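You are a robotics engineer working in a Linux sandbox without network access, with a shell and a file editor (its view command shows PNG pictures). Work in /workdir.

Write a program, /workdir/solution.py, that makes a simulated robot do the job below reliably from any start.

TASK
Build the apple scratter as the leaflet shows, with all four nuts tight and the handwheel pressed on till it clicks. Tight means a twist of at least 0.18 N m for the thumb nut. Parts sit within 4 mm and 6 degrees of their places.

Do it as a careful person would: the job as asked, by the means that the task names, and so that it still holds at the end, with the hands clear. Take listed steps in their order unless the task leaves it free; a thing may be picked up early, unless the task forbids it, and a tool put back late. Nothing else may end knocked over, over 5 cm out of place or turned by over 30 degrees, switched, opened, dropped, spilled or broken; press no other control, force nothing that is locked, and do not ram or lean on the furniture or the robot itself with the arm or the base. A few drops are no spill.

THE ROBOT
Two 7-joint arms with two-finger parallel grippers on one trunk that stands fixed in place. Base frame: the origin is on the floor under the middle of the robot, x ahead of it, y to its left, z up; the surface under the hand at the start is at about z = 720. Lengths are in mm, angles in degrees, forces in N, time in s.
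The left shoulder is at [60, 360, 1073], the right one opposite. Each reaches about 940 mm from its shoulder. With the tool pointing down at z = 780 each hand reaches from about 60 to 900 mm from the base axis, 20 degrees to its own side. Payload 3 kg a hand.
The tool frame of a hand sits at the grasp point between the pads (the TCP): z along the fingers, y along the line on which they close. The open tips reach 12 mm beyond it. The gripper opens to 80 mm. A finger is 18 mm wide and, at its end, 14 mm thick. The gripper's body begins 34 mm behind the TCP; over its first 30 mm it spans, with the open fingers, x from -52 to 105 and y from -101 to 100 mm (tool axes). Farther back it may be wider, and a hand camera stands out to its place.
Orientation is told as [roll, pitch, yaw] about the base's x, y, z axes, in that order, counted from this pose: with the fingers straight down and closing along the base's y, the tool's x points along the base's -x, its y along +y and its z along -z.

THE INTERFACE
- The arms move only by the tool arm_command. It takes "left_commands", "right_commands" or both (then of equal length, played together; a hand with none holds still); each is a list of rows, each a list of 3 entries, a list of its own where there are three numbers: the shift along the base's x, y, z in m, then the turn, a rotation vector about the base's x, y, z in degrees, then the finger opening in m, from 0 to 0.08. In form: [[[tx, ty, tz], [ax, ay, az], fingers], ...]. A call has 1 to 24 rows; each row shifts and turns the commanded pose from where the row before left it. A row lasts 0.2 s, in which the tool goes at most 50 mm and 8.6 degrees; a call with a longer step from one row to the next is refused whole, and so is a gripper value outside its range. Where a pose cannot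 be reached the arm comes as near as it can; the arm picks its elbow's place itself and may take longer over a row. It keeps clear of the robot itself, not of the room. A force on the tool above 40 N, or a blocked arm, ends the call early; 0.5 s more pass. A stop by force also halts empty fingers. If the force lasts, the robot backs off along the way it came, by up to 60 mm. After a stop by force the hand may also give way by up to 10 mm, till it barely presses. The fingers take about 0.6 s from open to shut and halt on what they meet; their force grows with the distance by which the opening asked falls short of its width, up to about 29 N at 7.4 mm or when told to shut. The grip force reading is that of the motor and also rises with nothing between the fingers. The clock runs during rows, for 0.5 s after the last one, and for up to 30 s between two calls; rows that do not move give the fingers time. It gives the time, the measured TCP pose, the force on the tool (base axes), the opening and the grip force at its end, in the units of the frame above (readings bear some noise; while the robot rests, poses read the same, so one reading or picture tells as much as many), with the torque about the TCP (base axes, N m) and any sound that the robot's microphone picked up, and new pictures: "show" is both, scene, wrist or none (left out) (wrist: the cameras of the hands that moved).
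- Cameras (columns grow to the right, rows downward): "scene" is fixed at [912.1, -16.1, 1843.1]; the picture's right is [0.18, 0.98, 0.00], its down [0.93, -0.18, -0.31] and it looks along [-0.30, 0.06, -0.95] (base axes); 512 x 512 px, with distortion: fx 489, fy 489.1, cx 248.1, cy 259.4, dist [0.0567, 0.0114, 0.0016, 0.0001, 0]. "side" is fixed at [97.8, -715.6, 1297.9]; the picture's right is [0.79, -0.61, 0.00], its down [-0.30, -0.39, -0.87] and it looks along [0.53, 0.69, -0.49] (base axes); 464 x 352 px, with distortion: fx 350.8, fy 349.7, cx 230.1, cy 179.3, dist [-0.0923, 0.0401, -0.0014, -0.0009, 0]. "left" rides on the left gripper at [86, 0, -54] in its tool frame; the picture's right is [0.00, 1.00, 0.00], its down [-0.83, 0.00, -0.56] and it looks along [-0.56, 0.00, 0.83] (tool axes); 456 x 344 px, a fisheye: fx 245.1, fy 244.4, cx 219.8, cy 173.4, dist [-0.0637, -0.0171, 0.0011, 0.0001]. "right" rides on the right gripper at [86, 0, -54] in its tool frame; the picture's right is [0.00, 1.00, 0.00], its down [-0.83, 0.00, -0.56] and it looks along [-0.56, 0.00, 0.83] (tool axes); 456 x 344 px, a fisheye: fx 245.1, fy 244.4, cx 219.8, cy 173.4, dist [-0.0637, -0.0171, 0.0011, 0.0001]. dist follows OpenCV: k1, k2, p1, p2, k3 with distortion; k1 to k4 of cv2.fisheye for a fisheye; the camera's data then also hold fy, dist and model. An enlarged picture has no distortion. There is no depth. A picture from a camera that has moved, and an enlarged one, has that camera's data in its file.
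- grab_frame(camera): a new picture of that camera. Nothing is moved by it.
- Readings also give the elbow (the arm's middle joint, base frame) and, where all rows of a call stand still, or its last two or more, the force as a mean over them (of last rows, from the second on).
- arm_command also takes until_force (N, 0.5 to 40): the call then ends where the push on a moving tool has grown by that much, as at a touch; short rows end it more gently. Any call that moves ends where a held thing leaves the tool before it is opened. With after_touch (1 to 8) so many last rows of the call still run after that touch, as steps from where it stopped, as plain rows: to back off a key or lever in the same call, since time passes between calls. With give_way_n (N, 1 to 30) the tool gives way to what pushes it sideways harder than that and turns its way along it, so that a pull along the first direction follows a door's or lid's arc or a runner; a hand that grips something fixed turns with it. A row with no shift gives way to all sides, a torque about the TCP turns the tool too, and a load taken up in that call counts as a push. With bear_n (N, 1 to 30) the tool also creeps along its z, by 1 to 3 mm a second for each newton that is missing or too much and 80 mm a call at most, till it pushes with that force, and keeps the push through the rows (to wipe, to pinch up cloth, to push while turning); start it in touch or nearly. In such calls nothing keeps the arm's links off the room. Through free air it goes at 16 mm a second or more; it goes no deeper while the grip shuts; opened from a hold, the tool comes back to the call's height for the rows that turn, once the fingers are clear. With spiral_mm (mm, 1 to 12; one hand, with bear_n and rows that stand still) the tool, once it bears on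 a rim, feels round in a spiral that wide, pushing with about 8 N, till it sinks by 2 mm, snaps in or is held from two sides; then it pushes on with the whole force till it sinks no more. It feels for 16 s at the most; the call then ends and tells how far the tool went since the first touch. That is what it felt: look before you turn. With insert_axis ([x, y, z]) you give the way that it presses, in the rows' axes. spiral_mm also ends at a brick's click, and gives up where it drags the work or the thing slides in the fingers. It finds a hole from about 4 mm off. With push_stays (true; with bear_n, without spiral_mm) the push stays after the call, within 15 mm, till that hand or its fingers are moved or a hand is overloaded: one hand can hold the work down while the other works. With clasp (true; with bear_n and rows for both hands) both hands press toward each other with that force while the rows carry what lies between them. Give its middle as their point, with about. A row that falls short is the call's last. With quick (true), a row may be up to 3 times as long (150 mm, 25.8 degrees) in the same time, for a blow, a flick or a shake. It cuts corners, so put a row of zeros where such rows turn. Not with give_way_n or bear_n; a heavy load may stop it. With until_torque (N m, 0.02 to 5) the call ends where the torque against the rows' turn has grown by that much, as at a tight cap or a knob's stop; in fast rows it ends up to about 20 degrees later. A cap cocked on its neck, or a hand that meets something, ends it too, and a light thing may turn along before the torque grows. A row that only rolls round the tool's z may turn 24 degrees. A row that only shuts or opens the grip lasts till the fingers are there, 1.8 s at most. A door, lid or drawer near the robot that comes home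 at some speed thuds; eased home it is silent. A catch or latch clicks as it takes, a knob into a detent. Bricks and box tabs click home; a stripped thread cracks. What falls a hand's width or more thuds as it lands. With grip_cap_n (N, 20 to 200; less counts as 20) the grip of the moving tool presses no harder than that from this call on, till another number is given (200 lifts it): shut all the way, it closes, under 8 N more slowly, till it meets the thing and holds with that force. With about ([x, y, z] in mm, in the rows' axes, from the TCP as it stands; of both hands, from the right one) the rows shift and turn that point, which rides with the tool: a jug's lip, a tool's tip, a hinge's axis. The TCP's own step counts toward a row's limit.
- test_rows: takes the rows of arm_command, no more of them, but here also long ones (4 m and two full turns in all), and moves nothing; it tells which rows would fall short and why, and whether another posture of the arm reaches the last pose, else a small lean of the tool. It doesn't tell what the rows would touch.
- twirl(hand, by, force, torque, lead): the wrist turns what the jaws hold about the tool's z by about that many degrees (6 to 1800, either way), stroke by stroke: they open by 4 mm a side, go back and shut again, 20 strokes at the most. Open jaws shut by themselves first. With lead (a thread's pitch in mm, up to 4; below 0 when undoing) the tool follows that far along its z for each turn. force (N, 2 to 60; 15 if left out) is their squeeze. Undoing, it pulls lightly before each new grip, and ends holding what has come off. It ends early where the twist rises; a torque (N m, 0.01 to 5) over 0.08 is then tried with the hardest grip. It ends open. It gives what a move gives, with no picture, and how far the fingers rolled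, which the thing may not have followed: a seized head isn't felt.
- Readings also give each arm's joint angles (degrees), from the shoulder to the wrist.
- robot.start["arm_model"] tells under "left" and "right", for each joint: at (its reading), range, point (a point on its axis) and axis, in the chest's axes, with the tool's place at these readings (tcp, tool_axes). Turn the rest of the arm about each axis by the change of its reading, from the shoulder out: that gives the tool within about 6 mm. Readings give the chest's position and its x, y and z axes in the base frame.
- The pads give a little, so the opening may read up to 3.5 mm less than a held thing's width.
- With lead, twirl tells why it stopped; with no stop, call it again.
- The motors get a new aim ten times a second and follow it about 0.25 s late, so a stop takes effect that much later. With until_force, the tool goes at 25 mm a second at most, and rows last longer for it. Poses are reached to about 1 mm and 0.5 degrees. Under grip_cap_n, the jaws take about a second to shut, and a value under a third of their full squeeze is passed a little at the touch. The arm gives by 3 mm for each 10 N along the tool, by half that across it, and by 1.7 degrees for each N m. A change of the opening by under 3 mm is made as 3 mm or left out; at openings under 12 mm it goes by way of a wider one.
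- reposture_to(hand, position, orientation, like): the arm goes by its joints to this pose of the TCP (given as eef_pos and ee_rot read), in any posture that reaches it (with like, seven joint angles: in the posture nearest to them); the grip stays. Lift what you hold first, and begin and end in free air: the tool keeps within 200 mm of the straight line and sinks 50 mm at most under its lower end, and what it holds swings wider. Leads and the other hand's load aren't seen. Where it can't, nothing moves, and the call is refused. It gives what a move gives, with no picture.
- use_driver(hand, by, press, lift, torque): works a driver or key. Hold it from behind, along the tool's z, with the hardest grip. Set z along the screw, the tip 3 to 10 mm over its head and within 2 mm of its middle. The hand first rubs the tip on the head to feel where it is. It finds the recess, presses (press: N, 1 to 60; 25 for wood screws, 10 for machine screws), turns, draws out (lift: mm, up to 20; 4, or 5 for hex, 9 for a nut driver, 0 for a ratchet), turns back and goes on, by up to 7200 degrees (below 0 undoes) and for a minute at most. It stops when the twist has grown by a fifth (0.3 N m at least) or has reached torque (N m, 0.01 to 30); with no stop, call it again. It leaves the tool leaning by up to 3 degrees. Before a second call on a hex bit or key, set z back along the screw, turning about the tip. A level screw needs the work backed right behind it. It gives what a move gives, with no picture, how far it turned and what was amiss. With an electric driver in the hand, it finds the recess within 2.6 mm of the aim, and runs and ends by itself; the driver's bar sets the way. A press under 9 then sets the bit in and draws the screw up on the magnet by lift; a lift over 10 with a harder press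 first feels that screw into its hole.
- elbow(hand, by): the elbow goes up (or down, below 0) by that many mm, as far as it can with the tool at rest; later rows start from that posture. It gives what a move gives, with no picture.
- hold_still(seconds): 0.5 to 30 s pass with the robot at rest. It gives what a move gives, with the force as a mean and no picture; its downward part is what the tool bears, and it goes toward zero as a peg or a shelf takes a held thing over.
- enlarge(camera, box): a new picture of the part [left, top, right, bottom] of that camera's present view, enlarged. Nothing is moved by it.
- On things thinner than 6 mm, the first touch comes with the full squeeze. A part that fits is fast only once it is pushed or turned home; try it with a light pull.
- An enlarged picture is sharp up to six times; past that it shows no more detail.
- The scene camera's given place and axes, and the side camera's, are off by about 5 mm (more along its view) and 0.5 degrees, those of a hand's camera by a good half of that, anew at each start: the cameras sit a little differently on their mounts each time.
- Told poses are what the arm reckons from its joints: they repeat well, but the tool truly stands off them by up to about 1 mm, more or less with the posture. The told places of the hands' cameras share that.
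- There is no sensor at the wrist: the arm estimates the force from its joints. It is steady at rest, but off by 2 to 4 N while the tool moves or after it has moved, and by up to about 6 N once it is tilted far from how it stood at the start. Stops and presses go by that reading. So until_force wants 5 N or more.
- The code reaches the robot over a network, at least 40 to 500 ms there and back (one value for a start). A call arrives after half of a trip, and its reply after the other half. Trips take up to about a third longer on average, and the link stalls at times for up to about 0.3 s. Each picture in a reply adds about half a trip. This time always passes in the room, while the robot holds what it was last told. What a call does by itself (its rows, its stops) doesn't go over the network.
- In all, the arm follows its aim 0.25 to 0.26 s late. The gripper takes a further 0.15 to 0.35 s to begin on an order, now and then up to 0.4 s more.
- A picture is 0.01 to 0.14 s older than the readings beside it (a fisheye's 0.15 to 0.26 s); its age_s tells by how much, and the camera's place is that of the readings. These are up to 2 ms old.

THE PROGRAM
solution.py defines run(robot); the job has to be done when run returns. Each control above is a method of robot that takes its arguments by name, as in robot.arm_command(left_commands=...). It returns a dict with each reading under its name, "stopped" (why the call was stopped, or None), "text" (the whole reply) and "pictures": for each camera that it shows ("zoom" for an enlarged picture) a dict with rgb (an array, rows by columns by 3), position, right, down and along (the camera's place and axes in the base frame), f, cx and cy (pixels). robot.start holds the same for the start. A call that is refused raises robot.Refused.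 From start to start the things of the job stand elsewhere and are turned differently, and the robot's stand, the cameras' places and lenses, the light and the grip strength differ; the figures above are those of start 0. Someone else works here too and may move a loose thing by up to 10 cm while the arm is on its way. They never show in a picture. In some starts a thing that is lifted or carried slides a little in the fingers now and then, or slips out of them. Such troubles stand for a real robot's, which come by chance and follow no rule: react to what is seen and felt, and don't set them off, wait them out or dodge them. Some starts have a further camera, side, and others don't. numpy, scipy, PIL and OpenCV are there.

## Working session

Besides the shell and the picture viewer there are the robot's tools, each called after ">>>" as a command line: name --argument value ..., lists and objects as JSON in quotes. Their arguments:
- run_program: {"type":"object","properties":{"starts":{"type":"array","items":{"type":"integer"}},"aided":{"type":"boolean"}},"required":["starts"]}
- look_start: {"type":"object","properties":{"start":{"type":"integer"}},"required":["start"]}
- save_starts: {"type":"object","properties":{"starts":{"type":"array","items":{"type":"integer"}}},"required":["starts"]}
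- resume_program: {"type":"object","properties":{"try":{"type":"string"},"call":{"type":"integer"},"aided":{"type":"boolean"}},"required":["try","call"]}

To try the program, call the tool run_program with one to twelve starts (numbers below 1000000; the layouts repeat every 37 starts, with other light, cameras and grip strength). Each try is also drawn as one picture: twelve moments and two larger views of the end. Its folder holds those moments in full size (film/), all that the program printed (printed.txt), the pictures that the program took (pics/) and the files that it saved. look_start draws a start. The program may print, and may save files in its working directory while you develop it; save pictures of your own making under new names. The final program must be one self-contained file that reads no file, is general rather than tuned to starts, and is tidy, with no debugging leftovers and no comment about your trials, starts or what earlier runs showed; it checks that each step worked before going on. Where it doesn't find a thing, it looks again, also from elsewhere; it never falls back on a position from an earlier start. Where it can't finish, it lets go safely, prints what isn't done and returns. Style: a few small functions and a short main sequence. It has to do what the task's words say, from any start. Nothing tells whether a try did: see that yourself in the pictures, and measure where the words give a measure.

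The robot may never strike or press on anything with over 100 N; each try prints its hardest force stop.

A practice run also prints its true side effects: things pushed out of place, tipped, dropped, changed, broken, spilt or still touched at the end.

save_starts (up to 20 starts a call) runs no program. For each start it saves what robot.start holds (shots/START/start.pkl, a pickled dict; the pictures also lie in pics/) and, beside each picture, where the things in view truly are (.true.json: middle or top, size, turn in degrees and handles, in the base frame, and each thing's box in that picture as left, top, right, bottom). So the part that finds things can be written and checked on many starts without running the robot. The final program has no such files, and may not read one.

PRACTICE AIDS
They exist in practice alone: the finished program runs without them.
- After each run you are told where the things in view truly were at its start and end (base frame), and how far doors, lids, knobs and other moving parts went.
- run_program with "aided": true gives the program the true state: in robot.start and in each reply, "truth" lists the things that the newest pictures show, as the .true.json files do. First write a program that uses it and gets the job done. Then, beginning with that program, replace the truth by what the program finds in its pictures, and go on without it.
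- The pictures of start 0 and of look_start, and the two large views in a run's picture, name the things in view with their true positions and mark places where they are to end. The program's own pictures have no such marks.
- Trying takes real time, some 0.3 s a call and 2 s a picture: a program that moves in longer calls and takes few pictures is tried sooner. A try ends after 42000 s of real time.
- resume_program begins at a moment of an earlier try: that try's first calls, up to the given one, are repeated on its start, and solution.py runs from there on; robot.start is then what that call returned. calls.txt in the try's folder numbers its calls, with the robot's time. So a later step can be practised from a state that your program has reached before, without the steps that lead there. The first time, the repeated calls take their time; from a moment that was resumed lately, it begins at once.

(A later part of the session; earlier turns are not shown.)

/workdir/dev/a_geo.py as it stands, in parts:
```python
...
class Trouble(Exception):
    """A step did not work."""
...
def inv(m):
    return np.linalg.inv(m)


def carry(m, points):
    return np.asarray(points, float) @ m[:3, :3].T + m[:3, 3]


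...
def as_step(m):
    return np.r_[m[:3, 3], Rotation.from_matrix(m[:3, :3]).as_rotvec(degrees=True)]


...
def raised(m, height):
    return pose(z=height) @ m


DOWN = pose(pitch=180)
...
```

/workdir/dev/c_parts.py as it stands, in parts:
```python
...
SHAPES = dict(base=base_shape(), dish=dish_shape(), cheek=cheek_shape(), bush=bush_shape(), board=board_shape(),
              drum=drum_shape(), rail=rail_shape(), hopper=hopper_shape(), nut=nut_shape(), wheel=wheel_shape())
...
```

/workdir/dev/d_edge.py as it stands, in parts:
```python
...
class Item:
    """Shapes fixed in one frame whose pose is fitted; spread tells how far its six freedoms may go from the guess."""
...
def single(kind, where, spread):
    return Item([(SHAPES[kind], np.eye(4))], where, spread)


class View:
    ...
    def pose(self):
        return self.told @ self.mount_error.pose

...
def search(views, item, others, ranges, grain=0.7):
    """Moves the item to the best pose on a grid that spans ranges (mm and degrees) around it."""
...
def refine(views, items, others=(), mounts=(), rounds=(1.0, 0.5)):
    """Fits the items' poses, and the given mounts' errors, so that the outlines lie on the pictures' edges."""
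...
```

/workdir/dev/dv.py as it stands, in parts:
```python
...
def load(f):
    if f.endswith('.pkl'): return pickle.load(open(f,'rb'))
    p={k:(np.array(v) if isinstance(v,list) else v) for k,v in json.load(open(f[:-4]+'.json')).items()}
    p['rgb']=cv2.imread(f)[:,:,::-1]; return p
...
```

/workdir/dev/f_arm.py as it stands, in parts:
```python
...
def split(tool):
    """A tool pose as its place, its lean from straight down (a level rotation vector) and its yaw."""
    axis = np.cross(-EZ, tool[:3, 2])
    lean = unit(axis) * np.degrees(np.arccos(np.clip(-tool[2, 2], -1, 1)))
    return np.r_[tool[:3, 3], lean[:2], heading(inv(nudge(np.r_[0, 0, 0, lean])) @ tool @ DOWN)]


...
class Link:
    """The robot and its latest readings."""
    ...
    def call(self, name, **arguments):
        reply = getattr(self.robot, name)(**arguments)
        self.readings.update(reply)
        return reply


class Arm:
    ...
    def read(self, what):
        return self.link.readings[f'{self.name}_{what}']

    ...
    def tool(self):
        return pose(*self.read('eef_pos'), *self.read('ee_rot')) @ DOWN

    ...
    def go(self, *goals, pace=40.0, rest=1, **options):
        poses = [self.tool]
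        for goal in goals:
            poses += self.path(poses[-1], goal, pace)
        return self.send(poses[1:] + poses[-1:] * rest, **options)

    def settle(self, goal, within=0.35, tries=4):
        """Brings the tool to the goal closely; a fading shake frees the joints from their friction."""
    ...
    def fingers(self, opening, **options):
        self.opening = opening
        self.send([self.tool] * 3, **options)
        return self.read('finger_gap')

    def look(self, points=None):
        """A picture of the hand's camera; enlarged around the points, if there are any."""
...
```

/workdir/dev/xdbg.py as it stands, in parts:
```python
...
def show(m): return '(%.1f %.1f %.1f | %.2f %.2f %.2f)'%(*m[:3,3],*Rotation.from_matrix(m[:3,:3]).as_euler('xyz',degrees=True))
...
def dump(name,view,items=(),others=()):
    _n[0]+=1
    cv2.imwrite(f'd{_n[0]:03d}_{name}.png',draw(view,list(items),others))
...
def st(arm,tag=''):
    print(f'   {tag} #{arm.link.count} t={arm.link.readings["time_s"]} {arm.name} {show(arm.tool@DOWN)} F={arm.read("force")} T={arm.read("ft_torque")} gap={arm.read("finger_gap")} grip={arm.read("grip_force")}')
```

```bash
cd /workdir && cat dev/xdbg.py dev/x1.py dev/dv.py build.sh; cat runs/007_start1/printed.txt | tail -60
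```

```text
import pickle, time
np.set_printoptions(suppress=True,precision=2,linewidth=200)
def show(m): return '(%.1f %.1f %.1f | %.2f %.2f %.2f)'%(*m[:3,3],*Rotation.from_matrix(m[:3,:3]).as_euler('xyz',degrees=True))
def draw(view,items,others=(),scale=1,label='',gamma=0.75):
    im=(255*(view.rgb[:,:,::-1]/255)**gamma).astype(np.uint8).copy()
    if scale!=1: im=cv2.resize(im,None,fx=scale,fy=scale,interpolation=cv2.INTER_CUBIC)
    for e in gather([view],items,others,2):
        w=e.nearest(np.zeros(e.count),max(0.4,e.pixel))[1]
        for q,k in zip((view.project(e.points)+.5)*scale-.5,w):
            cv2.circle(im,(int(q[0]*16),int(q[1]*16)),12,(255,255,0) if k>.4 else (255,0,255),-1,cv2.LINE_AA,4)
    cv2.putText(im,label,(3,28),0,.45,(0,255,255))
    return im
_n=[0]
def dump(name,view,items=(),others=()):
    _n[0]+=1
    cv2.imwrite(f'd{_n[0]:03d}_{name}.png',draw(view,list(items),others))
_call=Link.call
def _logged(self,name,**a):
    r=_call(self,name,**a)
    self.count=getattr(self,'count',0)+1
    known=('stopped','text','time_s','truth','pictures','chest position','chest axes')
    skip=('eef_pos','ee_rot','_force','ft_torque','finger_gap','joint angles','_elbow','mean force',"about the tool's z of")
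    extra={k:v for k,v in r.items() if k not in known and not k.endswith(skip)}
    if name not in('enlarge','test_rows') and (r.get('stopped') or extra): print(f'   [{self.count}] {name} stopped={r.get("stopped")} {extra}')
    return r
Link.call=_logged
def st(arm,tag=''):
    print(f'   {tag} #{arm.link.count} t={arm.link.readings["time_s"]} {arm.name} {show(arm.tool@DOWN)} F={arm.read("force")} T={arm.read("ft_torque")} gap={arm.read("finger_gap")} grip={arm.read("grip_force")}')

SLOTS=dict(dish=pose(z=15),cheekR=pose(60,0,18),cheekL=pose(-60,0,18,yaw=180))
def truth(link,name):
    return [pose(*t['centre'][:2],t['foot_top_z'][0],yaw=t['yaw']) for t in link.robot.start['truth'] if t['name']==name]
FLAT=(3,3,0,0,0,3)
def calibrate(arm,base,others):
    views=[]
    for yaw in (0,80,-80,-160):
        arm.go(pose(*base[:2,3],1010,yaw=arm.side*yaw)@DOWN,rest=3)
        views.append(arm.look())
    it=single('base',base,FLAT)
    refine(views,[it],others,[arm.mount_error],rounds=(5,4,3,2,1.5,1,.7))
    print(arm.name,'mount',as_step(arm.mount_error.pose),show(it.pose),it.match)
    for v in views: dump('cal',v,[it],others)
    return it.pose
def pick(arm,kind,where,grasp,opening,others,hover=90):
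    arm.opening=opening
    top=(where@grasp).copy(); top[2,3]=1010
    here=arm.tool.copy(); here[2,3]=1010
    arm.go(here,top,raised(where@grasp,hover),rest=3)
    it=single(kind,where,(3,3,.3,0,0,3))
    v=arm.look(carry(where,SHAPES[kind].corners)); search([v],it,others,np.array([4,4,0,0,0,3])); it.guess=it.pose.copy(); refine([v],[it],others)
    print(kind,'seen',show(it.pose),it.match,it.seen); dump(kind,v,[it],others)
    arm.go(raised(it.pose@grasp,25),it.pose@grasp,pace=20,rest=2); arm.settle(it.pose@grasp,.6); st(arm,'at grasp')
    arm.fingers(0); st(arm,'closed')
    grip=inv(arm.tool)@it.pose
    grip=inhand(arm,kind,grip,others)
    arm.go(raised(arm.tool,30),pace=10,rest=3); st(arm,'lifted')
    return inhand(arm,kind,grip,others)
def inhand(arm,kind,grip,others):
    v=arm.look(carry(arm.tool@grip,SHAPES[kind].corners))
    it=Item([(SHAPES[kind],grip)],arm.tool,(2,1,2,.5,3,.7)); refine([v],[it],others,rounds=(2,1,.5))
    print('   in hand moved',as_step(inv(arm.tool)@it.pose),it.match,it.seen,'cam-tool',as_step(inv(arm.tool)@v.tool)); dump('held',v,[it],others)
    return inv(arm.tool)@it.pose@grip
def place(arm,kind,grip,base,slot,entry,placed,others):
    goal=lambda lift: raised(base@slot,lift)@inv(grip)
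    here=arm.tool.copy(); top=goal(0); here[2,3]=top[2,3]=max(goal(entry+25)[2,3],raised(pose(z=900)@inv(grip),0)[2,3])
    arm.go(here,top,goal(entry+6),rest=2)
    for k in range(2):
        arm.settle(goal(entry+5))
        v=arm.look()
        b=Item([(SHAPES['base'],np.eye(4))]+placed,base,(2,2,.7,.05,.05,1)); h=Item([(SHAPES[kind],grip)],arm.tool,(.7,.3,.7,.1,1,.3))
        refine([v],[b,h],others,rounds=(2,1,.6)); dump('aim',v,[b,h],others)
        print('   base',show(b.pose),round(b.match,2),'held moved',as_step(inv(arm.tool)@h.pose),round(h.match,2))
        base=b.pose; grip=inv(arm.tool)@h.pose@grip
    arm.settle(goal(entry+3)); print('   err',as_step(inv(goal(entry+3))@arm.tool)); st(arm,'hover')
    for lift in [entry,entry-2,entry-4][:max(1,int(entry//2))]:
        s=arm.go(goal(lift),pace=2,rest=2,until_force=6); st(arm,f'down {lift}')
        if s: break
    grip=inhand(arm,kind,grip,others)
    s=arm.go(raised(arm.tool,goal(-2)[2,3]-arm.tool[2,3]),pace=10,rest=1,until_force=8); st(arm,'down'); print('   height above slot',(inv(base@slot)@arm.tool@grip)[2,3])
    inhand(arm,kind,grip,others)
    arm.fingers(arm.read('finger_gap')+10); arm.go(raised(arm.tool,120),pace=20,rest=3)
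    v=arm.look(); it=single(kind,base@slot,(2,2,2,1,1,1)); b=Item([(SHAPES['base'],np.eye(4))]+placed,base,(2,2,.7,.05,.05,1)); refine([v],[b,it],others,rounds=(2,1,.6)); dump('placed',v,[b,it],others)
    print('   placed',as_step(inv(b.pose@slot)@it.pose),it.match,'base',show(b.pose))
    placed.append((SHAPES[kind],inv(b.pose)@it.pose))
    return b.pose
def run(robot):
    link=Link(robot); L,R=Arm(link,'left'),Arm(link,'right')
    base=truth(link,'scratter base')[0]; cheeks=truth(link,'oak cheek')
    others=[(SHAPES['cheek'],c) for c in cheeks]
    L.go(pose(400,480,1050)@DOWN)
    calibrate(R,base,others); R.go(pose(400,-480,1050)@DOWN)
    base=calibrate(L,base,others)
    placed=[]
    dish=truth(link,'pulp dish')[0]
    g=pick(L,'dish',dish,pose(-41.2,-15,25,yaw=90)@DOWN,30,others)
    base=place(L,'dish',g,base,SLOTS['dish'],3,placed,others)
    g=pick(L,'cheek',cheeks[0],pose(0,-23,88,yaw=90)@DOWN,36,others[1:],70)
    base=place(L,'cheek',g,base,SLOTS['cheekR'],ROD_TOP-18,placed,others[1:])
    g=pick(L,'cheek',cheeks[1],pose(0,23,88,yaw=-90)@DOWN,36,[],70)
    base=place(L,'cheek',g,base,SLOTS['cheekL'],ROD_TOP-18,placed,[])
    print('STATE',repr([L.mount_error.pose.round(5).tolist(),R.mount_error.pose.round(5).tolist(),base.round(5).tolist()]))
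import glob,pickle,json,sys,time,os
for _f in sorted(glob.glob('/workdir/dev/[a-w]_*.py')): exec(compile(open(_f).read(),_f,'exec'))
np.set_printoptions(suppress=True,precision=2,linewidth=200)
def load(f):
    if f.endswith('.pkl'): return pickle.load(open(f,'rb'))
    p={k:(np.array(v) if isinstance(v,list) else v) for k,v in json.load(open(f[:-4]+'.json')).items()}
    p['rgb']=cv2.imread(f)[:,:,::-1]; return p
def tile(ims,cols,out='/tmp/a.png'):
    H=max(i.shape[0] for i in ims);W=max(i.shape[1] for i in ims)
    o=np.zeros((H*((len(ims)+cols-1)//cols),W*cols,3),np.uint8)
    for k,i in enumerate(ims): o[k//cols*H:k//cols*H+i.shape[0],k%cols*W:k%cols*W+i.shape[1]]=i
    cv2.imwrite(out,o)
def draw(view,items,others=(),scale=1,label='',gamma=0.75):
    im=(255*(view.rgb[:,:,::-1]/255)**gamma).astype(np.uint8).copy()
    if scale!=1: im=cv2.resize(im,None,fx=scale,fy=scale,interpolation=cv2.INTER_CUBIC)
    for e in gather([view],items,others,2):
        w=e.nearest(np.zeros(e.count),max(0.4,e.pixel))[1]
        for q,k in zip((view.project(e.points)+.5)*scale-.5,w):
            cv2.circle(im,(int(q[0]*16),int(q[1]*16)),14,(255,255,0) if k>.4 else (255,0,255),-1,cv2.LINE_AA,4)
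    cv2.putText(im,label,(3,14),0,.45,(0,255,255))
    return im
def ortho(view,frame,half,size=540,grid=10,label='',gamma=0.7):
    s=size/(2*half); u=(np.arange(size)+.5)/s-half
    U,V=np.meshgrid(u,-u)
    im=view.sample(carry(frame,np.dstack([U,V,0*U])))[:,:,::-1]
    im=np.clip(255*(im/255.)**gamma,0,255).astype(np.uint8).copy()
    for g in np.arange(-(half//grid)*grid,half+1,grid):
        for g2 in np.arange(-(half//grid)*grid,half+1,grid):
            cv2.circle(im,(int((g+half)*s),int((g2+half)*s)),1,(255,255,0) if g and g2 else (255,0,255),-1)
        if g%(2*grid)==0:
            cv2.putText(im,'%d'%g,(int((g+half)*s)-8,size-3),0,.35,(0,255,255)); cv2.putText(im,'%d'%g,(0,int((half-g)*s)+3),0,.35,(0,255,255))
    cv2.putText(im,label,(30,14),0,.5,(0,0,255))
    return im
def show(m): return '(%.1f %.1f %.1f | %.2f %.2f %.2f)'%(*m[:3,3],*Rotation.from_matrix(m[:3,:3]).as_euler('xyz',degrees=True))
#!/bin/bash
# build.sh [extra files]: concatenates the modules
cd /workdir; cat dev/[a-w]_*.py "$@" > solution.py; python3 -m py_compile solution.py
   in hand moved [-0.39  0.19  0.77 -0.08 -0.31  0.18] 0.8371928384324303 0.5282485875706214 cam-tool [-0.47 -0.03  0.21 -0.06  0.01  0.04]
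   lifted #28 t=59.6 left (663.8 476.5 774.6 | 0.10 -0.00 -31.10) F=[0.0, 1.0, -1.3] T=[0.27, -0.07, -0.26] gap=3.0 grip=35.9
   in hand moved [-0.41  0.32  0.25  0.13  0.14  0.26] 0.8770020269344012 0.5225988700564972 cam-tool [-0.53  0.55  0.01 -0.02  0.01  0.02]
   [36] grab_frame stopped=None {'taken': ''}
   base (551.6 0.5 720.2 | -0.00 0.01 -78.03) 0.77 held moved [-0.1  -0.18  0.04 -0.01 -0.2   0.04] 0.69
   [40] grab_frame stopped=None {'taken': ''}
   base (551.4 0.2 720.5 | -0.01 0.01 -78.02) 0.77 held moved [ 0.18 -0.26 -0.13  0.    0.07  0.06] 0.7
   err [-0.1  -0.34 -0.22 -0.04  0.1   0.01]
   hover #44 t=90.7 left (528.1 37.1 768.1 | 0.10 0.40 12.40) F=[0.2, -0.3, -1.1] T=[0.27, -0.02, 0.02] gap=3.0 grip=36.4
   down 3 #45 t=92.1 left (528.2 37.3 764.7 | 0.10 0.40 12.40) F=[-0.3, 0.3, -0.6] T=[0.33, -0.01, -0.1] gap=3.0 grip=36.1
   in hand moved [-0.25  0.15  0.13 -0.05 -0.07 -0.2 ] 0.8156928889064347 0.5225988700564972 cam-tool [-0.61 -0.03  0.07 -0.06 -0.02  0.  ]
   down #47 t=93.3 left (528.1 37.7 760.4 | 0.10 0.30 12.40) F=[-0.6, 1.2, -0.5] T=[0.14, -0.31, -0.11] gap=3.0 grip=36.5
   height above slot -1.66128356485547
   in hand moved [-0.01 -0.26 -0.3   0.01 -0.57  0.01] 0.8230942138964206 0.5225988700564972 cam-tool [-0.59 -0.29  0.22 -0.02  0.05  0.02]
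   [51] grab_frame stopped=None {'taken': ''}
   placed [-0.51 -0.33 -1.19  0.45  0.31  0.15] 0.7464824756021265 base (551.3 0.3 719.9 | -0.00 0.03 -78.03)
cheek seen (555.1 153.8 719.7 | -0.00 0.00 -93.15) 0.8305917481120392 0.3022598870056497
   at grasp #55 t=106.5 left (532.1 155.0 807.5 | 0.00 -0.20 -2.90) F=[-0.3, 0.6, 0.2] T=[0.1, 0.14, -0.09] gap=36.0 grip=0.1
   closed #56 t=108.1 left (532.0 155.1 807.5 | 0.00 -0.20 -2.90) F=[-0.2, 0.5, 0.4] T=[0.03, 0.03, -0.08] gap=20.0 grip=36.2
   in hand moved [-0.97  0.02  0.88 -0.02 -0.08 -0.03] 0.8961749790764537 0.19350282485875706 cam-tool [-0.59 -0.02 -0.1  -0.04 -0.    0.01]
   lifted #58 t=110.2 left (531.7 154.9 837.1 | -0.00 -0.00 -2.90) F=[1.3, 0.4, -3.2] T=[0.27, 0.17, -0.22] gap=20.0 grip=35.8
   in hand moved [-0.03  0.39 -0.01  0.    0.05  0.03] 0.9078815954077144 0.19350282485875706 cam-tool [-0.57  0.39 -0.2  -0.05 -0.    0.02]
   [65] grab_frame stopped=None {'taken': ''}
   base (551.6 0.7 720.0 | -0.01 0.04 -78.06) 0.75 held moved [ 0.07 -0.55  0.34 -0.01  0.17 -0.02] 0.86
   [68] grab_frame stopped=None {'taken': ''}
   base (551.6 0.6 720.0 | -0.00 0.05 -78.04) 0.75 held moved [-0.   -0.12  0.2  -0.    0.09  0.02] 0.87
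   err [ 0.16 -0.3   0.27 -0.28  0.13  0.3 ]
   hover #72 t=136.5 left (540.4 -63.2 972.4 | 0.30 -0.30 11.90) F=[0.1, 0.6, -1.5] T=[-0.09, -0.1, -0.12] gap=20.0 grip=36.6
   down 142.5 #73 t=137.9 left (540.2 -62.9 969.8 | -0.20 -0.20 12.40) F=[0.7, 0.6, -1.6] T=[0.06, -0.04, 0.24] gap=20.0 grip=35.7
   down 140.5 #74 t=139.3 left (540.2 -62.9 967.4 | -0.20 -0.50 12.40) F=[0.7, -0.4, -1.5] T=[0.24, 0.02, -0.05] gap=20.0 grip=35.6
   down 138.5 #75 t=140.5 left (541.0 -62.7 965.6 | 0.30 -0.40 11.90) F=[0.7, 0.0, -2.0] T=[0.11, 0.13, -0.08] gap=20.0 grip=35.9
   in hand moved [-0.24  0.02 -0.17  0.01 -0.05 -0.04] 0.8886442854995168 0.19491525423728814 cam-tool [-0.77 -0.23  0.06 -0.09  0.04 -0.  ]
   down #77 t=147.2 left (540.9 -62.9 827.9 | 0.10 -0.50 11.90) F=[0.4, 0.8, 3.3] T=[0.04, -0.32, -0.06] gap=20.0 grip=36.6
   height above slot 0.9447853369128438
   in hand moved [ 0.34 -0.06  0.13 -0.04  0.11  0.07] 0.6265376966432059 0.1963276836158192 cam-tool [-0.36 -0.27  0.3  -0.06 -0.03  0.03]
   [81] grab_frame stopped=None {'taken': ''}
   placed [-0.24  0.22  0.22  0.28  0.05 -0.36] 0.888848316813612 base (551.7 0.9 720.2 | 0.01 0.05 -78.03)
cheek seen (574.5 206.2 719.8 | 0.00 -0.00 91.76) 0.84660025172059 0.2994350282485876
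   at grasp #84 t=158.8 left (551.9 205.1 808.1 | 0.10 0.10 2.10) F=[0.2, 0.8, 1.2] T=[0.16, 0.03, -0.04] gap=36.0 grip=0.1
   closed #85 t=160.3 left (551.9 205.1 808.2 | 0.10 0.10 2.10) F=[0.6, 0.4, 1.0] T=[0.13, 0.16, -0.03] gap=20.0 grip=36.4
   in hand moved [-1.92 -0.69  1.07 -0.04 -0.04 -0.02] 0.9114926363459954 0.1977401129943503 cam-tool [-0.54 -0.27  0.24 -0.05 -0.    0.1 ]
   lifted #87 t=162.5 left (551.8 204.9 837.5 | 0.10 0.20 2.10) F=[-0.4, 0.6, -3.3] T=[-0.06, -0.17, -0.33] gap=20.0 grip=36.1
   in hand moved [-0.08  0.1   0.03  0.    0.08  0.01] 0.8958657457817331 0.19350282485875706 cam-tool [-0.52 -0.13  0.13 -0.08  0.02  0.09]
   [91] grab_frame stopped=None {'taken': ''}
   base (550.8 0.7 719.6 | 0.00 0.05 -77.94) 0.69 held moved [ 0.34  0.12 -0.19  0.    0.01 -0.03] 0.89
   [96] grab_frame stopped=None {'taken': ''}
   base (551.2 0.6 719.2 | -0.01 0.05 -77.95) 0.7 held moved [-0.34 -0.05  0.08 -0.    0.01  0.03] 0.9
   err [-0.03  0.28  0.01  0.02 -0.05 -0.02]
   hover #98 t=181.7 left (514.6 54.4 972.1 | 0.10 -0.00 12.40) F=[0.8, 0.6, -2.0] T=[0.15, 0.11, -0.38] gap=20.0 grip=36.2
   down 142.5 #99 t=183.1 left (514.9 54.0 968.5 | 0.10 -0.00 12.40) F=[0.8, 0.6, -1.5] T=[0.0, 0.13, -0.3] gap=20.0 grip=36.5
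   down 140.5 #100 t=184.3 left (514.7 54.0 967.7 | 0.10 -0.00 12.40) F=[1.1, 0.5, -1.9] T=[0.03, 0.16, -0.26] gap=20.0 grip=35.7
   down 138.5 #101 t=185.7 left (514.8 54.0 964.8 | 0.10 -0.00 12.40) F=[0.5, -0.3, -2.4] T=[0.13, 0.13, -0.05] gap=20.0 grip=35.5
   in hand moved [-0.14 -0.05  0.2  -0.    0.01 -0.05] 0.8986415412194485 0.19491525423728814 cam-tool [-0.67 -0.14  0.17 -0.09 -0.02  0.07]
   [103] arm_command stopped=stopped in row 16 (left hand): the force on the tool changed by as much as was asked; the commanded pose now lies on the row's line, as far along as the tool got {'stopped in row 16 (left hand)': "the force on the tool changed by as much as was asked; the commanded pose now lies on the row's line, as far along as the tool got"}
   down #103 t=192.3 left (514.7 54.1 828.1 | 0.10 -0.00 12.40) F=[0.4, 0.5, -2.8] T=[0.19, 0.07, -0.12] gap=20.0 grip=36.2
   height above slot 1.3124625668599492
   in hand moved [ 0.2  -0.19 -0.04 -0.06  0.05 -0.25] 0.627701928422296 0.19491525423728814 cam-tool [-0.47 -0.51  0.2  -0.07 -0.    0.06]
   [107] grab_frame stopped=None {'taken': ''}
   placed [ 0.3  -0.06  0.46 -0.12 -0.08 -0.08] 0.9242433036638554 base (550.9 0.6 719.3 | -0.02 0.05 -77.96)
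STATE [[[1.0, 0.00074, 0.00022, 1.20303], [-0.00074, 1.0, 0.00139, -0.63956], [-0.00022, -0.00139, 1.0, 2.16333], [0.0, 0.0, 0.0, 1.0]], [[1.0, 0.00102, 0.00188, 2.92236], [-0.00102, 1.0, 0.00099, -1.62903], [-0.00188, -0.00099, 1.0, 4.54711], [0.0, 0.0, 0.0, 1.0]], [[0.20857, 0.97801, 0.00054, 550.8614], [-0.97801, 0.20857, -0.00084, 0.56544], [-0.00094, -0.00035, 1.0, 719.27445], [0.0, 0.0, 0.0, 1.0]]]
```

View /workdir/start0/pics/000_scene.png

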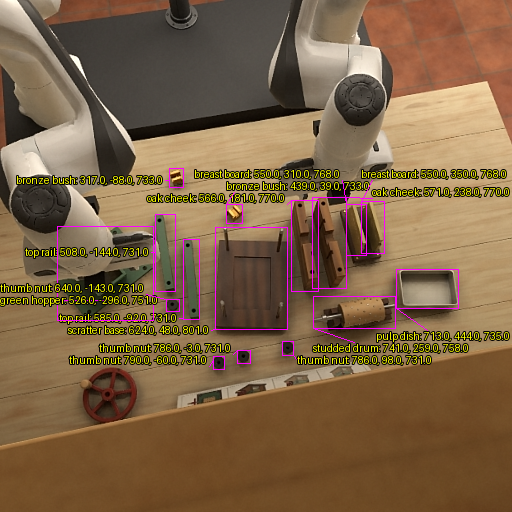

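```bash
cd /workdir && ls runs/007_start1 runs/007_start1/film runs/004_start1 | head -120; ls runs/*.png; cat mont.py tab.py
```

```text
runs/004_start1:
L00.png
L01.png
L02.png
L03.png
L10.png
L11.png
L12.png
L13.png
L20.png
L21.png
L22.png
L23.png
base_0.pkl
base_0.png
base_1.pkl
base_1.png
base_2.pkl
base_2.png
base_3.pkl
base_3.png
base_d.pkl
base_d.png
base_s.pkl
base_s.png
board_0.pkl
board_0.png
board_1.pkl
board_1.png
board_2.pkl
board_2.png
board_3.pkl
board_3.png
board_d.pkl
board_d.png
board_s.pkl
board_s.png
bush2_0.pkl
bush2_0.png
bush2_1.pkl
bush2_1.png
bush2_2.pkl
bush2_2.png
bush2_3.pkl
bush2_3.png
bush2_d.pkl
bush2_d.png
bush2_s.pkl
bush2_s.png
bush_0.pkl
bush_0.png
bush_1.pkl
bush_1.png
bush_2.pkl
bush_2.png
bush_3.pkl
bush_3.png
bush_d.pkl
bush_d.png
bush_s.pkl
bush_s.png
calls.txt
cheek_0.pkl
cheek_0.png
cheek_1.pkl
cheek_1.png
cheek_2.pkl
cheek_2.png
cheek_3.pkl
cheek_3.png
cheek_d.pkl
cheek_d.png
cheek_s.pkl
cheek_s.png
dish_0.pkl
dish_0.png
dish_1.pkl
dish_1.png
dish_2.pkl
dish_2.png
dish_3.pkl
dish_3.png
dish_d.pkl
dish_d.png
dish_s.pkl
dish_s.png
drum_0.pkl
drum_0.png
drum_1.pkl
drum_1.png
drum_2.pkl
drum_2.png
drum_3.pkl
drum_3.png
drum_d.pkl
drum_d.png
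drum_s.pkl
drum_s.png
film
film.png
hop_0.pkl
hop_0.png
hop_1.pkl
hop_1.png
hop_2.pkl
hop_2.png
hop_3.pkl
hop_3.png
hop_d.pkl
hop_d.png
hop_s.pkl
hop_s.png
nut_0.pkl
nut_0.png
nut_1.pkl
nut_1.png
nut_2.pkl
nut_2.png
nut_3.pkl
nut_3.png
import sys,cv2,numpy as np
# usage: mont.py out cols scale files...
out,cols,sc=sys.argv[1],int(sys.argv[2]),float(sys.argv[3]); fs=sys.argv[4:]
ims=[cv2.imread(f) for f in fs]
ims=[cv2.resize(i,None,fx=sc,fy=sc,interpolation=cv2.INTER_CUBIC if sc>1 else cv2.INTER_AREA) for i in ims]
H=max(i.shape[0] for i in ims);W=max(i.shape[1] for i in ims)
o=np.zeros((H*((len(ims)+cols-1)//cols),W*cols,3),np.uint8)
for k,i in enumerate(ims):
    y,x=k//cols*H,k%cols*W
    o[y:y+i.shape[0],x:x+i.shape[1]]=i
    cv2.putText(o,fs[k].split('/')[-1][:-4],(x+3,y+14),0,0.45,(0,255,255),1)
cv2.imwrite(out,o)
import json,glob,pickle,collections
import numpy as np
rows=collections.defaultdict(list)
for i in range(37):
    seen={}
    for f in glob.glob(f'shots/{i}/pics/*.true.json'):
        for t in json.load(open(f))['things']:
            seen[(t['name'],tuple(t['centre']))]=t
    for (n,c),t in seen.items(): rows[n].append((i,c,t['yaw'],t['tilt'],tuple(t['size']),tuple(t['foot_top_z']),[k for k in t if k not in('name','centre','size','yaw','tilt','foot_top_z','box')]))
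for n,r in rows.items():
    c=np.array([x[1] for x in r]); y=np.array([x[2] for x in r])
    print(n,len(r),'min',c.min(0),'max',c.max(0),'sizes',set(x[4] for x in r),'tilt',set(x[3] for x in r),'z',set(x[5] for x in r), set(tuple(x[6]) for x in r))
    print('   yaws',sorted(y.astype(int).tolist()))
for i in range(37):
    s=pickle.load(open(f'shots/{i}/start.pkl','rb'))
    print(i,s['left_eef_pos'],s['left_ee_rot'],s['right_eef_pos'],s['right_ee_rot'],s['chest position'],list(s['pictures']),[(p['rgb'].shape[:2],p['f']) for p in s['pictures'].values()], s['pictures']['scene']['position'])ls: cannot access 'runs/*.png': No such file or directory
```

View /workdir/runs/007_start1/film.png

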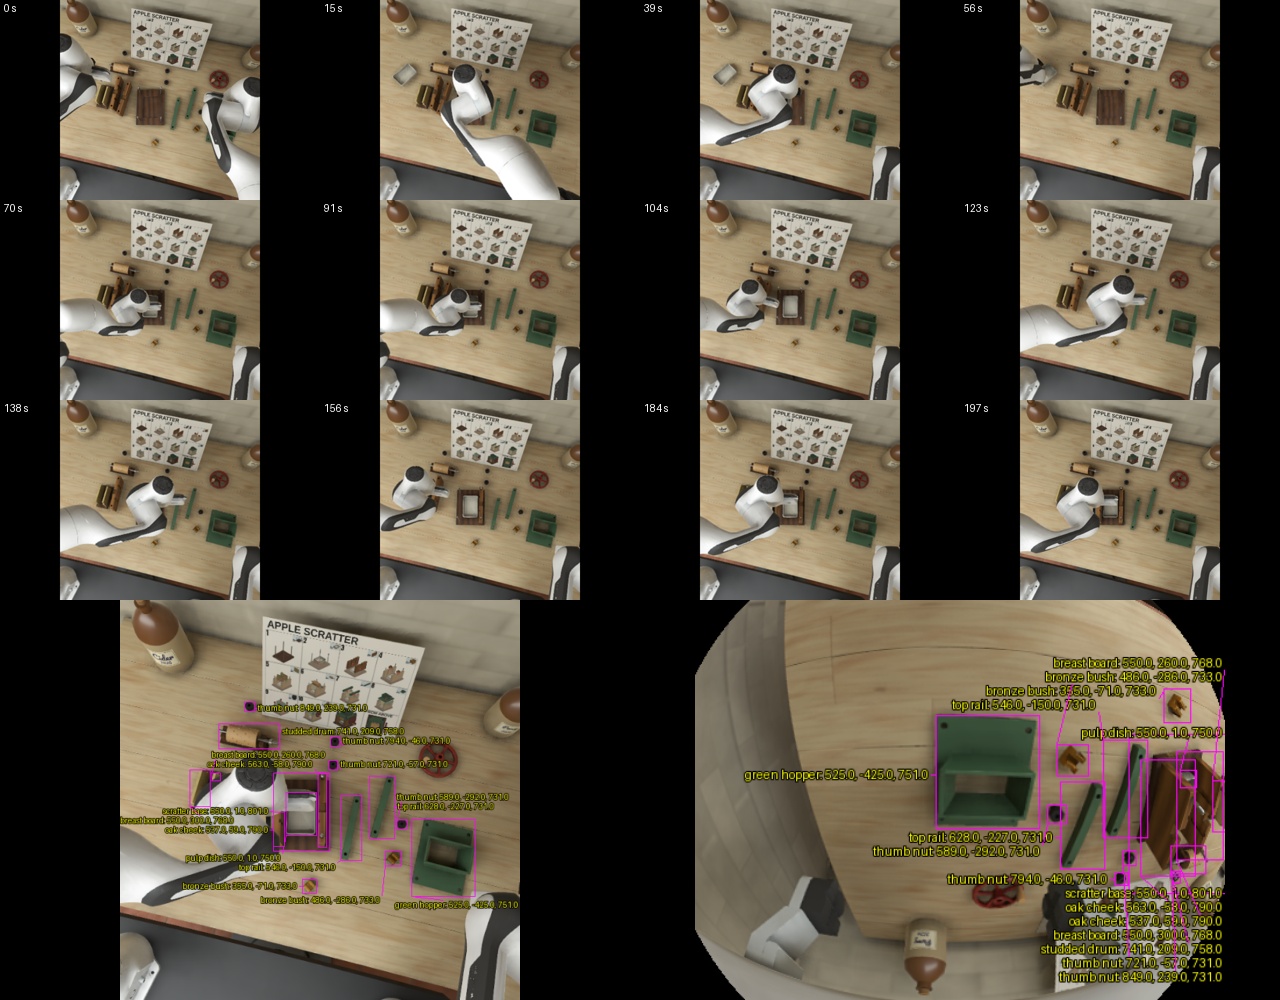

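```bash
cd /workdir && python3 mont.py /tmp/a.png 4 0.8 runs/004_start1/L0*.png runs/004_start1/L1*.png runs/004_start1/L2*.png; ls runs/003_start1 runs/005_start1 runs/006_start1 | head -80
```

```text
runs/003_start1:
calls.txt
film
film.png
leaf_right.png
leaf_scene.png
leaf_z0.png
leaf_z1.png
leaf_z2.png
leaf_z3.png
leaf_z4.png
leaf_z5.png
pics
printed.txt
solution.py

runs/005_start1:
calls.txt
f0.pkl
f0.png
f1.pkl
f1.png
f2.pkl
f2.png
f3.pkl
f3.png
f4.pkl
f4.png
f5.pkl
f5.png
film
film.png
h0.pkl
h0.png
h1.pkl
h1.png
h2.pkl
h2.png
h3.pkl
h3.png
log.pkl
own0.pkl
own0.png
own20.pkl
own20.png
own50.pkl
own50.png
own80.pkl
own80.png
pics
printed.txt
solution.py

runs/006_start1:
calls.txt
film
film.png
pics
printed.txt
solution.py
```

View /tmp/a.png

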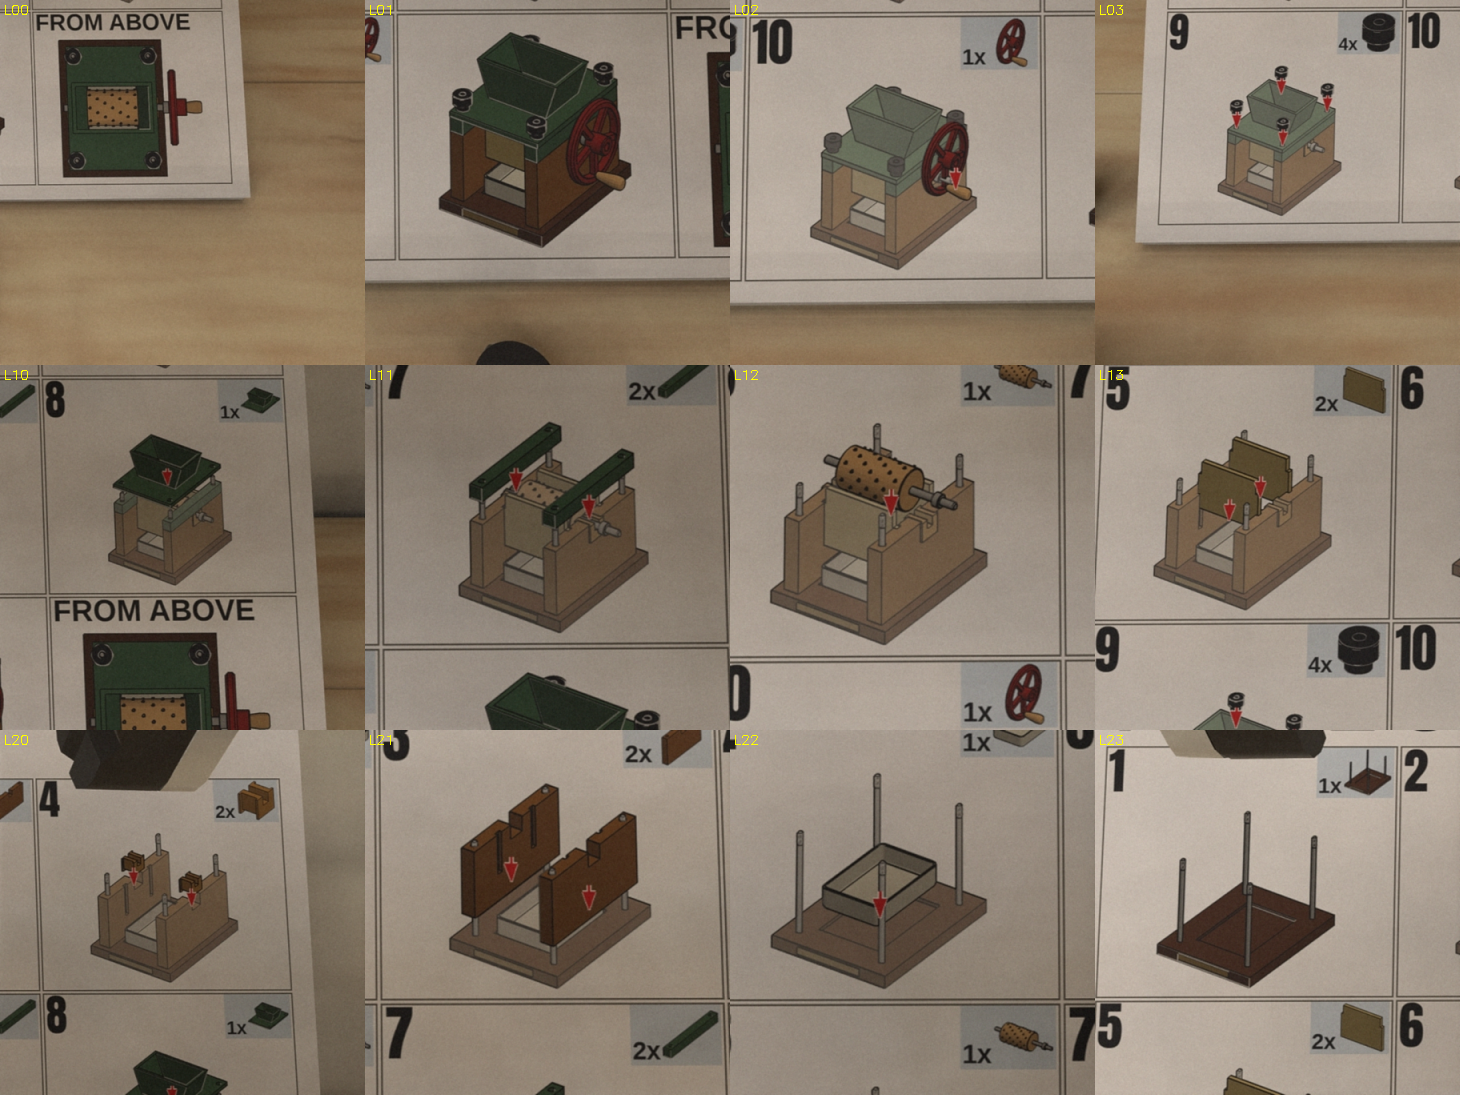

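```bash
cd /workdir && python3 - <<'E'
import json,glob
seen={}
for f in glob.glob('shots/1/pics/*.true.json'):
    for t in json.load(open(f))['things']: seen[(t['name'],tuple(t['centre']))]=t
for t in seen.values(): print(t['name'],t['centre'],t['yaw'],t['size'],t['foot_top_z'])
E
tail -3 runs/007_start1/calls.txt | cut -c1-300
python3 mont.py /tmp/a.png 4 0.8 runs/004_start1/{drum,board,bush}_{0,1,2,3}.png
```

```text
scratter base [550.0, 1.0, 801.0] -78.0 [164.0, 210.0, 161.0] [720.0, 881.0]
pulp dish [655.0, 433.0, 735.0] -121.0 [85.0, 125.0, 30.0] [720.0, 750.0]
oak cheek [555.0, 154.0, 770.0] -93.0 [20.0, 190.0, 100.0] [720.0, 820.0]
top rail [546.0, -150.0, 731.0] -90.0 [20.0, 190.0, 22.0] [720.0, 742.0]
bronze bush [355.0, -71.0, 733.0] -122.0 [26.0, 32.0, 26.0] [720.0, 746.0]
oak cheek [575.0, 206.0, 770.0] 92.0 [20.0, 190.0, 100.0] [720.0, 820.0]
top rail [628.0, -227.0, 731.0] -94.0 [20.0, 190.0, 22.0] [720.0, 742.0]
bronze bush [486.0, -286.0, 733.0] -120.0 [26.0, 32.0, 26.0] [720.0, 746.0]
breast board [550.0, 300.0, 768.0] 0.0 [107.0, 8.0, 80.0] [728.0, 808.0]
breast board [550.0, 260.0, 768.0] 0.0 [107.0, 8.0, 80.0] [728.0, 808.0]
studded drum [741.0, 209.0, 758.0] 180.0 [57.0, 57.0, 188.0] [724.0, 791.0]
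green hopper [525.0, -425.0, 751.0] 89.0 [142.0, 190.0, 62.0] [720.0, 782.0]
thumb nut [721.0, -57.0, 731.0] -161.0 [28.0, 28.0, 22.0] [720.0, 742.0]
thumb nut [849.0, 239.0, 731.0] -64.0 [28.0, 28.0, 22.0] [720.0, 742.0]
thumb nut [589.0, -292.0, 731.0] -79.0 [28.0, 28.0, 22.0] [720.0, 742.0]
thumb nut [794.0, -46.0, 731.0] -93.0 [28.0, 28.0, 22.0] [720.0, 742.0]
105 194.1 s arm_command
106 196.7 s arm_command
107 196.8 s grab_frame
```

View /tmp/a.png

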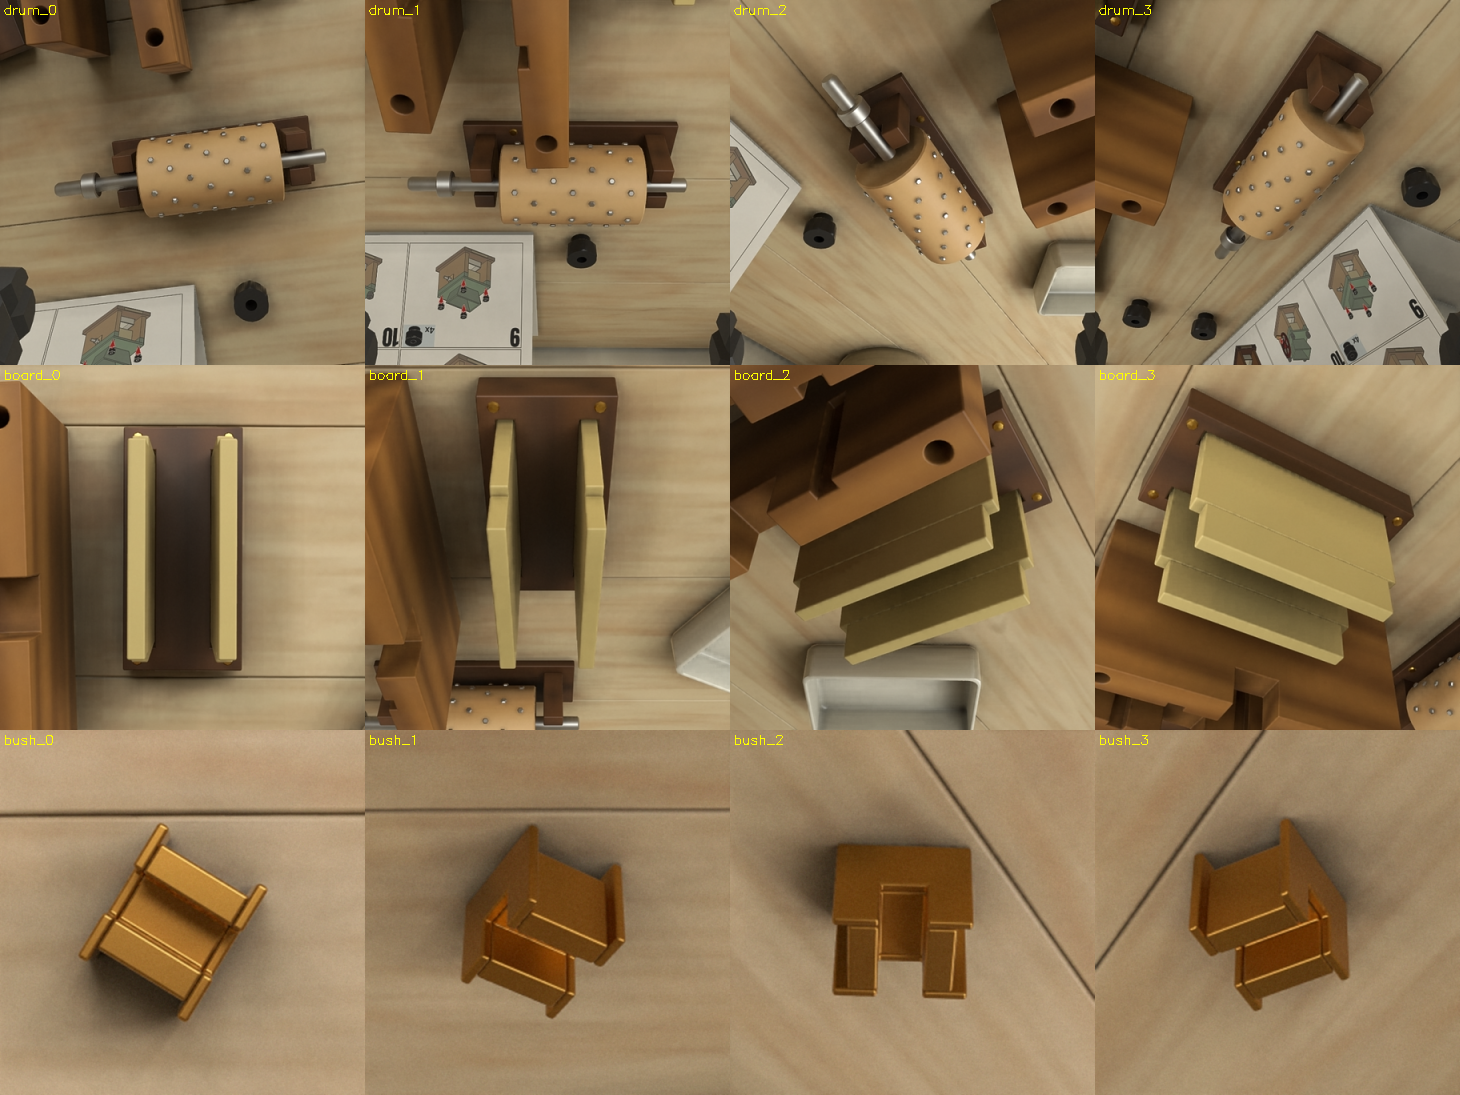

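```bash
cd /workdir && sed -i "s/known=('stopped',/known=('taken','stopped',/; s/if k not in known and/if k not in known and not k.startswith('stopped') and/" dev/xdbg.py && sed -i 's/stopped={r.get("stopped")} {extra}/stopped={str(r.get("stopped"))[:70]} {extra}/' dev/xdbg.py && cat > dev/x2.py <<'E'

import json,glob
def truth1(name):
    seen={}
    for f in glob.glob('/workdir/shots/1/pics/*.true.json'):
        for t in json.load(open(f))['things']: seen[(t['name'],tuple(t['centre']))]=t
    return [pose(*t['centre'][:2],t['foot_top_z'][0],yaw=t['yaw']) for t in seen.values() if t['name']==name]
class S: pass
def wake(robot,f):
    s0=pickle.load(open('/workdir/shots/1/start.pkl','rb'))
    class Rb:
        start={**s0,**{k:v for k,v in robot.start.items() if k!='pictures'}}
        def __getattr__(self,n): return getattr(robot,n)
    link=Link(Rb()); L,R=Arm(link,'left'),Arm(link,'right')
    d=pickle.load(open(f,'rb'))
    L.mount_error.pose,R.mount_error.pose=d['mounts']; S.base=d['base']; S.placed=d['placed']; link.count=d['count']; S.L,S.R,S.link=L,R,link; S.extra=d.get('extra')
    link.call('hold_still',seconds=0.5); L.opening=min(80,L.read('finger_gap')); R.opening=min(80,R.read('finger_gap'))
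    return L,R
def save(extra=None):
    pickle.dump(dict(mounts=(S.L.mount_error.pose,S.R.mount_error.pose),base=S.base,placed=S.placed,count=S.link.count,extra=extra),open(f'state_{S.link.count}.pkl','wb')); print('saved',S.link.count)
def built(spread=(2,2,.7,.05,.05,1)): return Item([(SHAPES['base'],np.eye(4))]+[(SHAPES[k],m) for k,m in S.placed],S.base,spread)
def park(arm):
    here=arm.tool.copy(); here[2,3]=max(1010,here[2,3]); arm.go(here,pose(400,480*arm.side,1050)@DOWN)
def pick(arm,kind,where,grasp,opening,others=(),hover=70,lift=30,spread=(3,3,.3,0,0,3),rng=(4,4,0,0,0,3)):
    arm.opening=opening
    top=(where@grasp).copy(); top[2,3]=1010
    here=arm.tool.copy(); here[2,3]=1010
    arm.go(here,top,raised(where@grasp,hover),rest=3)
    it=single(kind,where,spread)
    v=arm.look(carry(where,SHAPES[kind].corners)); search([v],it,others,np.array(rng)); it.guess=it.pose.copy(); refine([v],[it],others)
    print(kind,'seen',show(it.pose),round(it.match,2),round(it.seen,2)); dump(kind,v,[it],others)
    arm.go(raised(it.pose@grasp,25),it.pose@grasp,pace=20,rest=2); arm.settle(it.pose@grasp,.6); st(arm,'at grasp')
    arm.fingers(0); st(arm,'closed')
    grip=inv(arm.tool)@it.pose
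    grip=inhand(arm,kind,grip,others)
    arm.go(raised(arm.tool,lift),pace=10,rest=3); st(arm,'lifted')
    return inhand(arm,kind,grip,others)
def inhand(arm,kind,grip,others=()):
    v=arm.look(carry(arm.tool@grip,SHAPES[kind].corners))
    it=Item([(SHAPES[kind],grip)],arm.tool,(2,1,2,.5,3,.7)); refine([v],[it],others,rounds=(2,1,.5))
    print('   in hand moved',as_step(inv(arm.tool)@it.pose),round(it.match,2),round(it.seen,2)); dump('held',v,[it],others)
    return inv(arm.tool)@it.pose@grip
def aim(arm,kind,grip,slot,entry,hover=5,others=()):
    goal=lambda lift: raised(S.base@slot,lift)@inv(grip)
    here=arm.tool.copy(); top=goal(0); here[2,3]=top[2,3]=1010
    arm.go(here,top,goal(entry+hover+1),rest=2)
    for k in range(2):
        arm.settle(goal(entry+hover))
        v=arm.look()
        b=built(); h=Item([(SHAPES[kind],grip)],arm.tool,(.7,.3,.7,.1,1,.3))
        refine([v],[b,h],others,rounds=(2,1,.6)); dump('aim',v,[b,h],others)
        print('   base',show(b.pose),round(b.match,2),'held moved',as_step(inv(arm.tool)@h.pose),round(h.match,2))
        S.base=b.pose; grip=inv(arm.tool)@h.pose@grip
    return grip
def place(arm,kind,grip,slot,entry,others=(),wider=10):
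    grip=aim(arm,kind,grip,slot,entry,others=others)
    goal=lambda lift: raised(S.base@slot,lift)@inv(grip)
    arm.settle(goal(entry+3)); print('   err',as_step(inv(goal(entry+3))@arm.tool))
    s=arm.go(goal(entry-4),pace=2,rest=2,until_force=6); st(arm,f'entered')
    if not s:
        s=arm.go(raised(arm.tool,goal(-3)[2,3]-arm.tool[2,3]),pace=5,rest=1,until_force=8); st(arm,'down')
    print('   off slot',as_step(inv(S.base@slot)@arm.tool@grip))
    grip=inhand(arm,kind,grip,others)
    if (inv(S.base@slot)@arm.tool@grip)[2,3]>4: save(grip); raise Trouble('blocked')
    arm.fingers(arm.read('finger_gap')+wider); arm.go(raised(arm.tool,80),pace=20,rest=3)
    v=arm.look(); it=single(kind,S.base@slot,(2,2,2,1,1,1)); b=built(); refine([v],[b,it],others,rounds=(2,1,.6)); dump('placed',v,[b,it],others)
    print('   placed',as_step(inv(b.pose@slot)@it.pose),round(it.match,2),'base',show(b.pose))
    S.placed.append((kind,slot)); S.base=b.pose; save()
E
cat > dev/x2a.py <<'E'
def run(robot):
    L,R=wake(robot,'/workdir/runs/007_start1/state_107.pkl')
    park(L)
    b=truth1('bronze bush')
    g=pick(R,'bush',b[0],pose(0,0,23,yaw=90)@DOWN,42)
    place(R,'bush',g,pose(60,0,92),26)
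    g=pick(R,'bush',b[1],pose(0,0,23,yaw=90)@DOWN,42)
    place(R,'bush',g,pose(-60,0,92),26)
    park(R)
    b=sorted(truth1('breast board'),key=lambda m:m[1,3])
    g=pick(L,'board',b[0],pose(0,0,70,yaw=0)@DOWN,22,[(SHAPES['board'],b[1])],spread=(3,3,.5,1,0,1))
    place(L,'board',g,pose(0,38,59.5),58.5)
    g=pick(L,'board',b[1],pose(0,0,70,yaw=0)@DOWN,22,spread=(3,3,.5,1,0,1))
    place(L,'board',g,pose(0,-38,59.5),58.5)
    g=pick(L,'drum',pose(741,225.5,758,yaw=-90),pose(100,0,0,yaw=180)@DOWN,30,spread=(3,3,.5,0,.3,1),rng=(4,4,0,0,0,1))
    save(g)
E
python3 - <<'E'
exec(open('/workdir/dev/dv.py').read())
l=open('/workdir/runs/007_start1/printed.txt').read().strip().split('\n')[-1]
a,b,c=map(np.array,eval(l[6:]))
pickle.dump(dict(mounts=(a,b),base=c,placed=[('dish',pose(z=14.5)),('cheek',pose(60,0,18)),('cheek',pose(-60,0,18,yaw=180))],count=107),open('/workdir/runs/007_start1/state_107.pkl','wb'))
E
./build.sh dev/xdbg.py dev/x2.py dev/x2a.py
```

```text
(no output)
```

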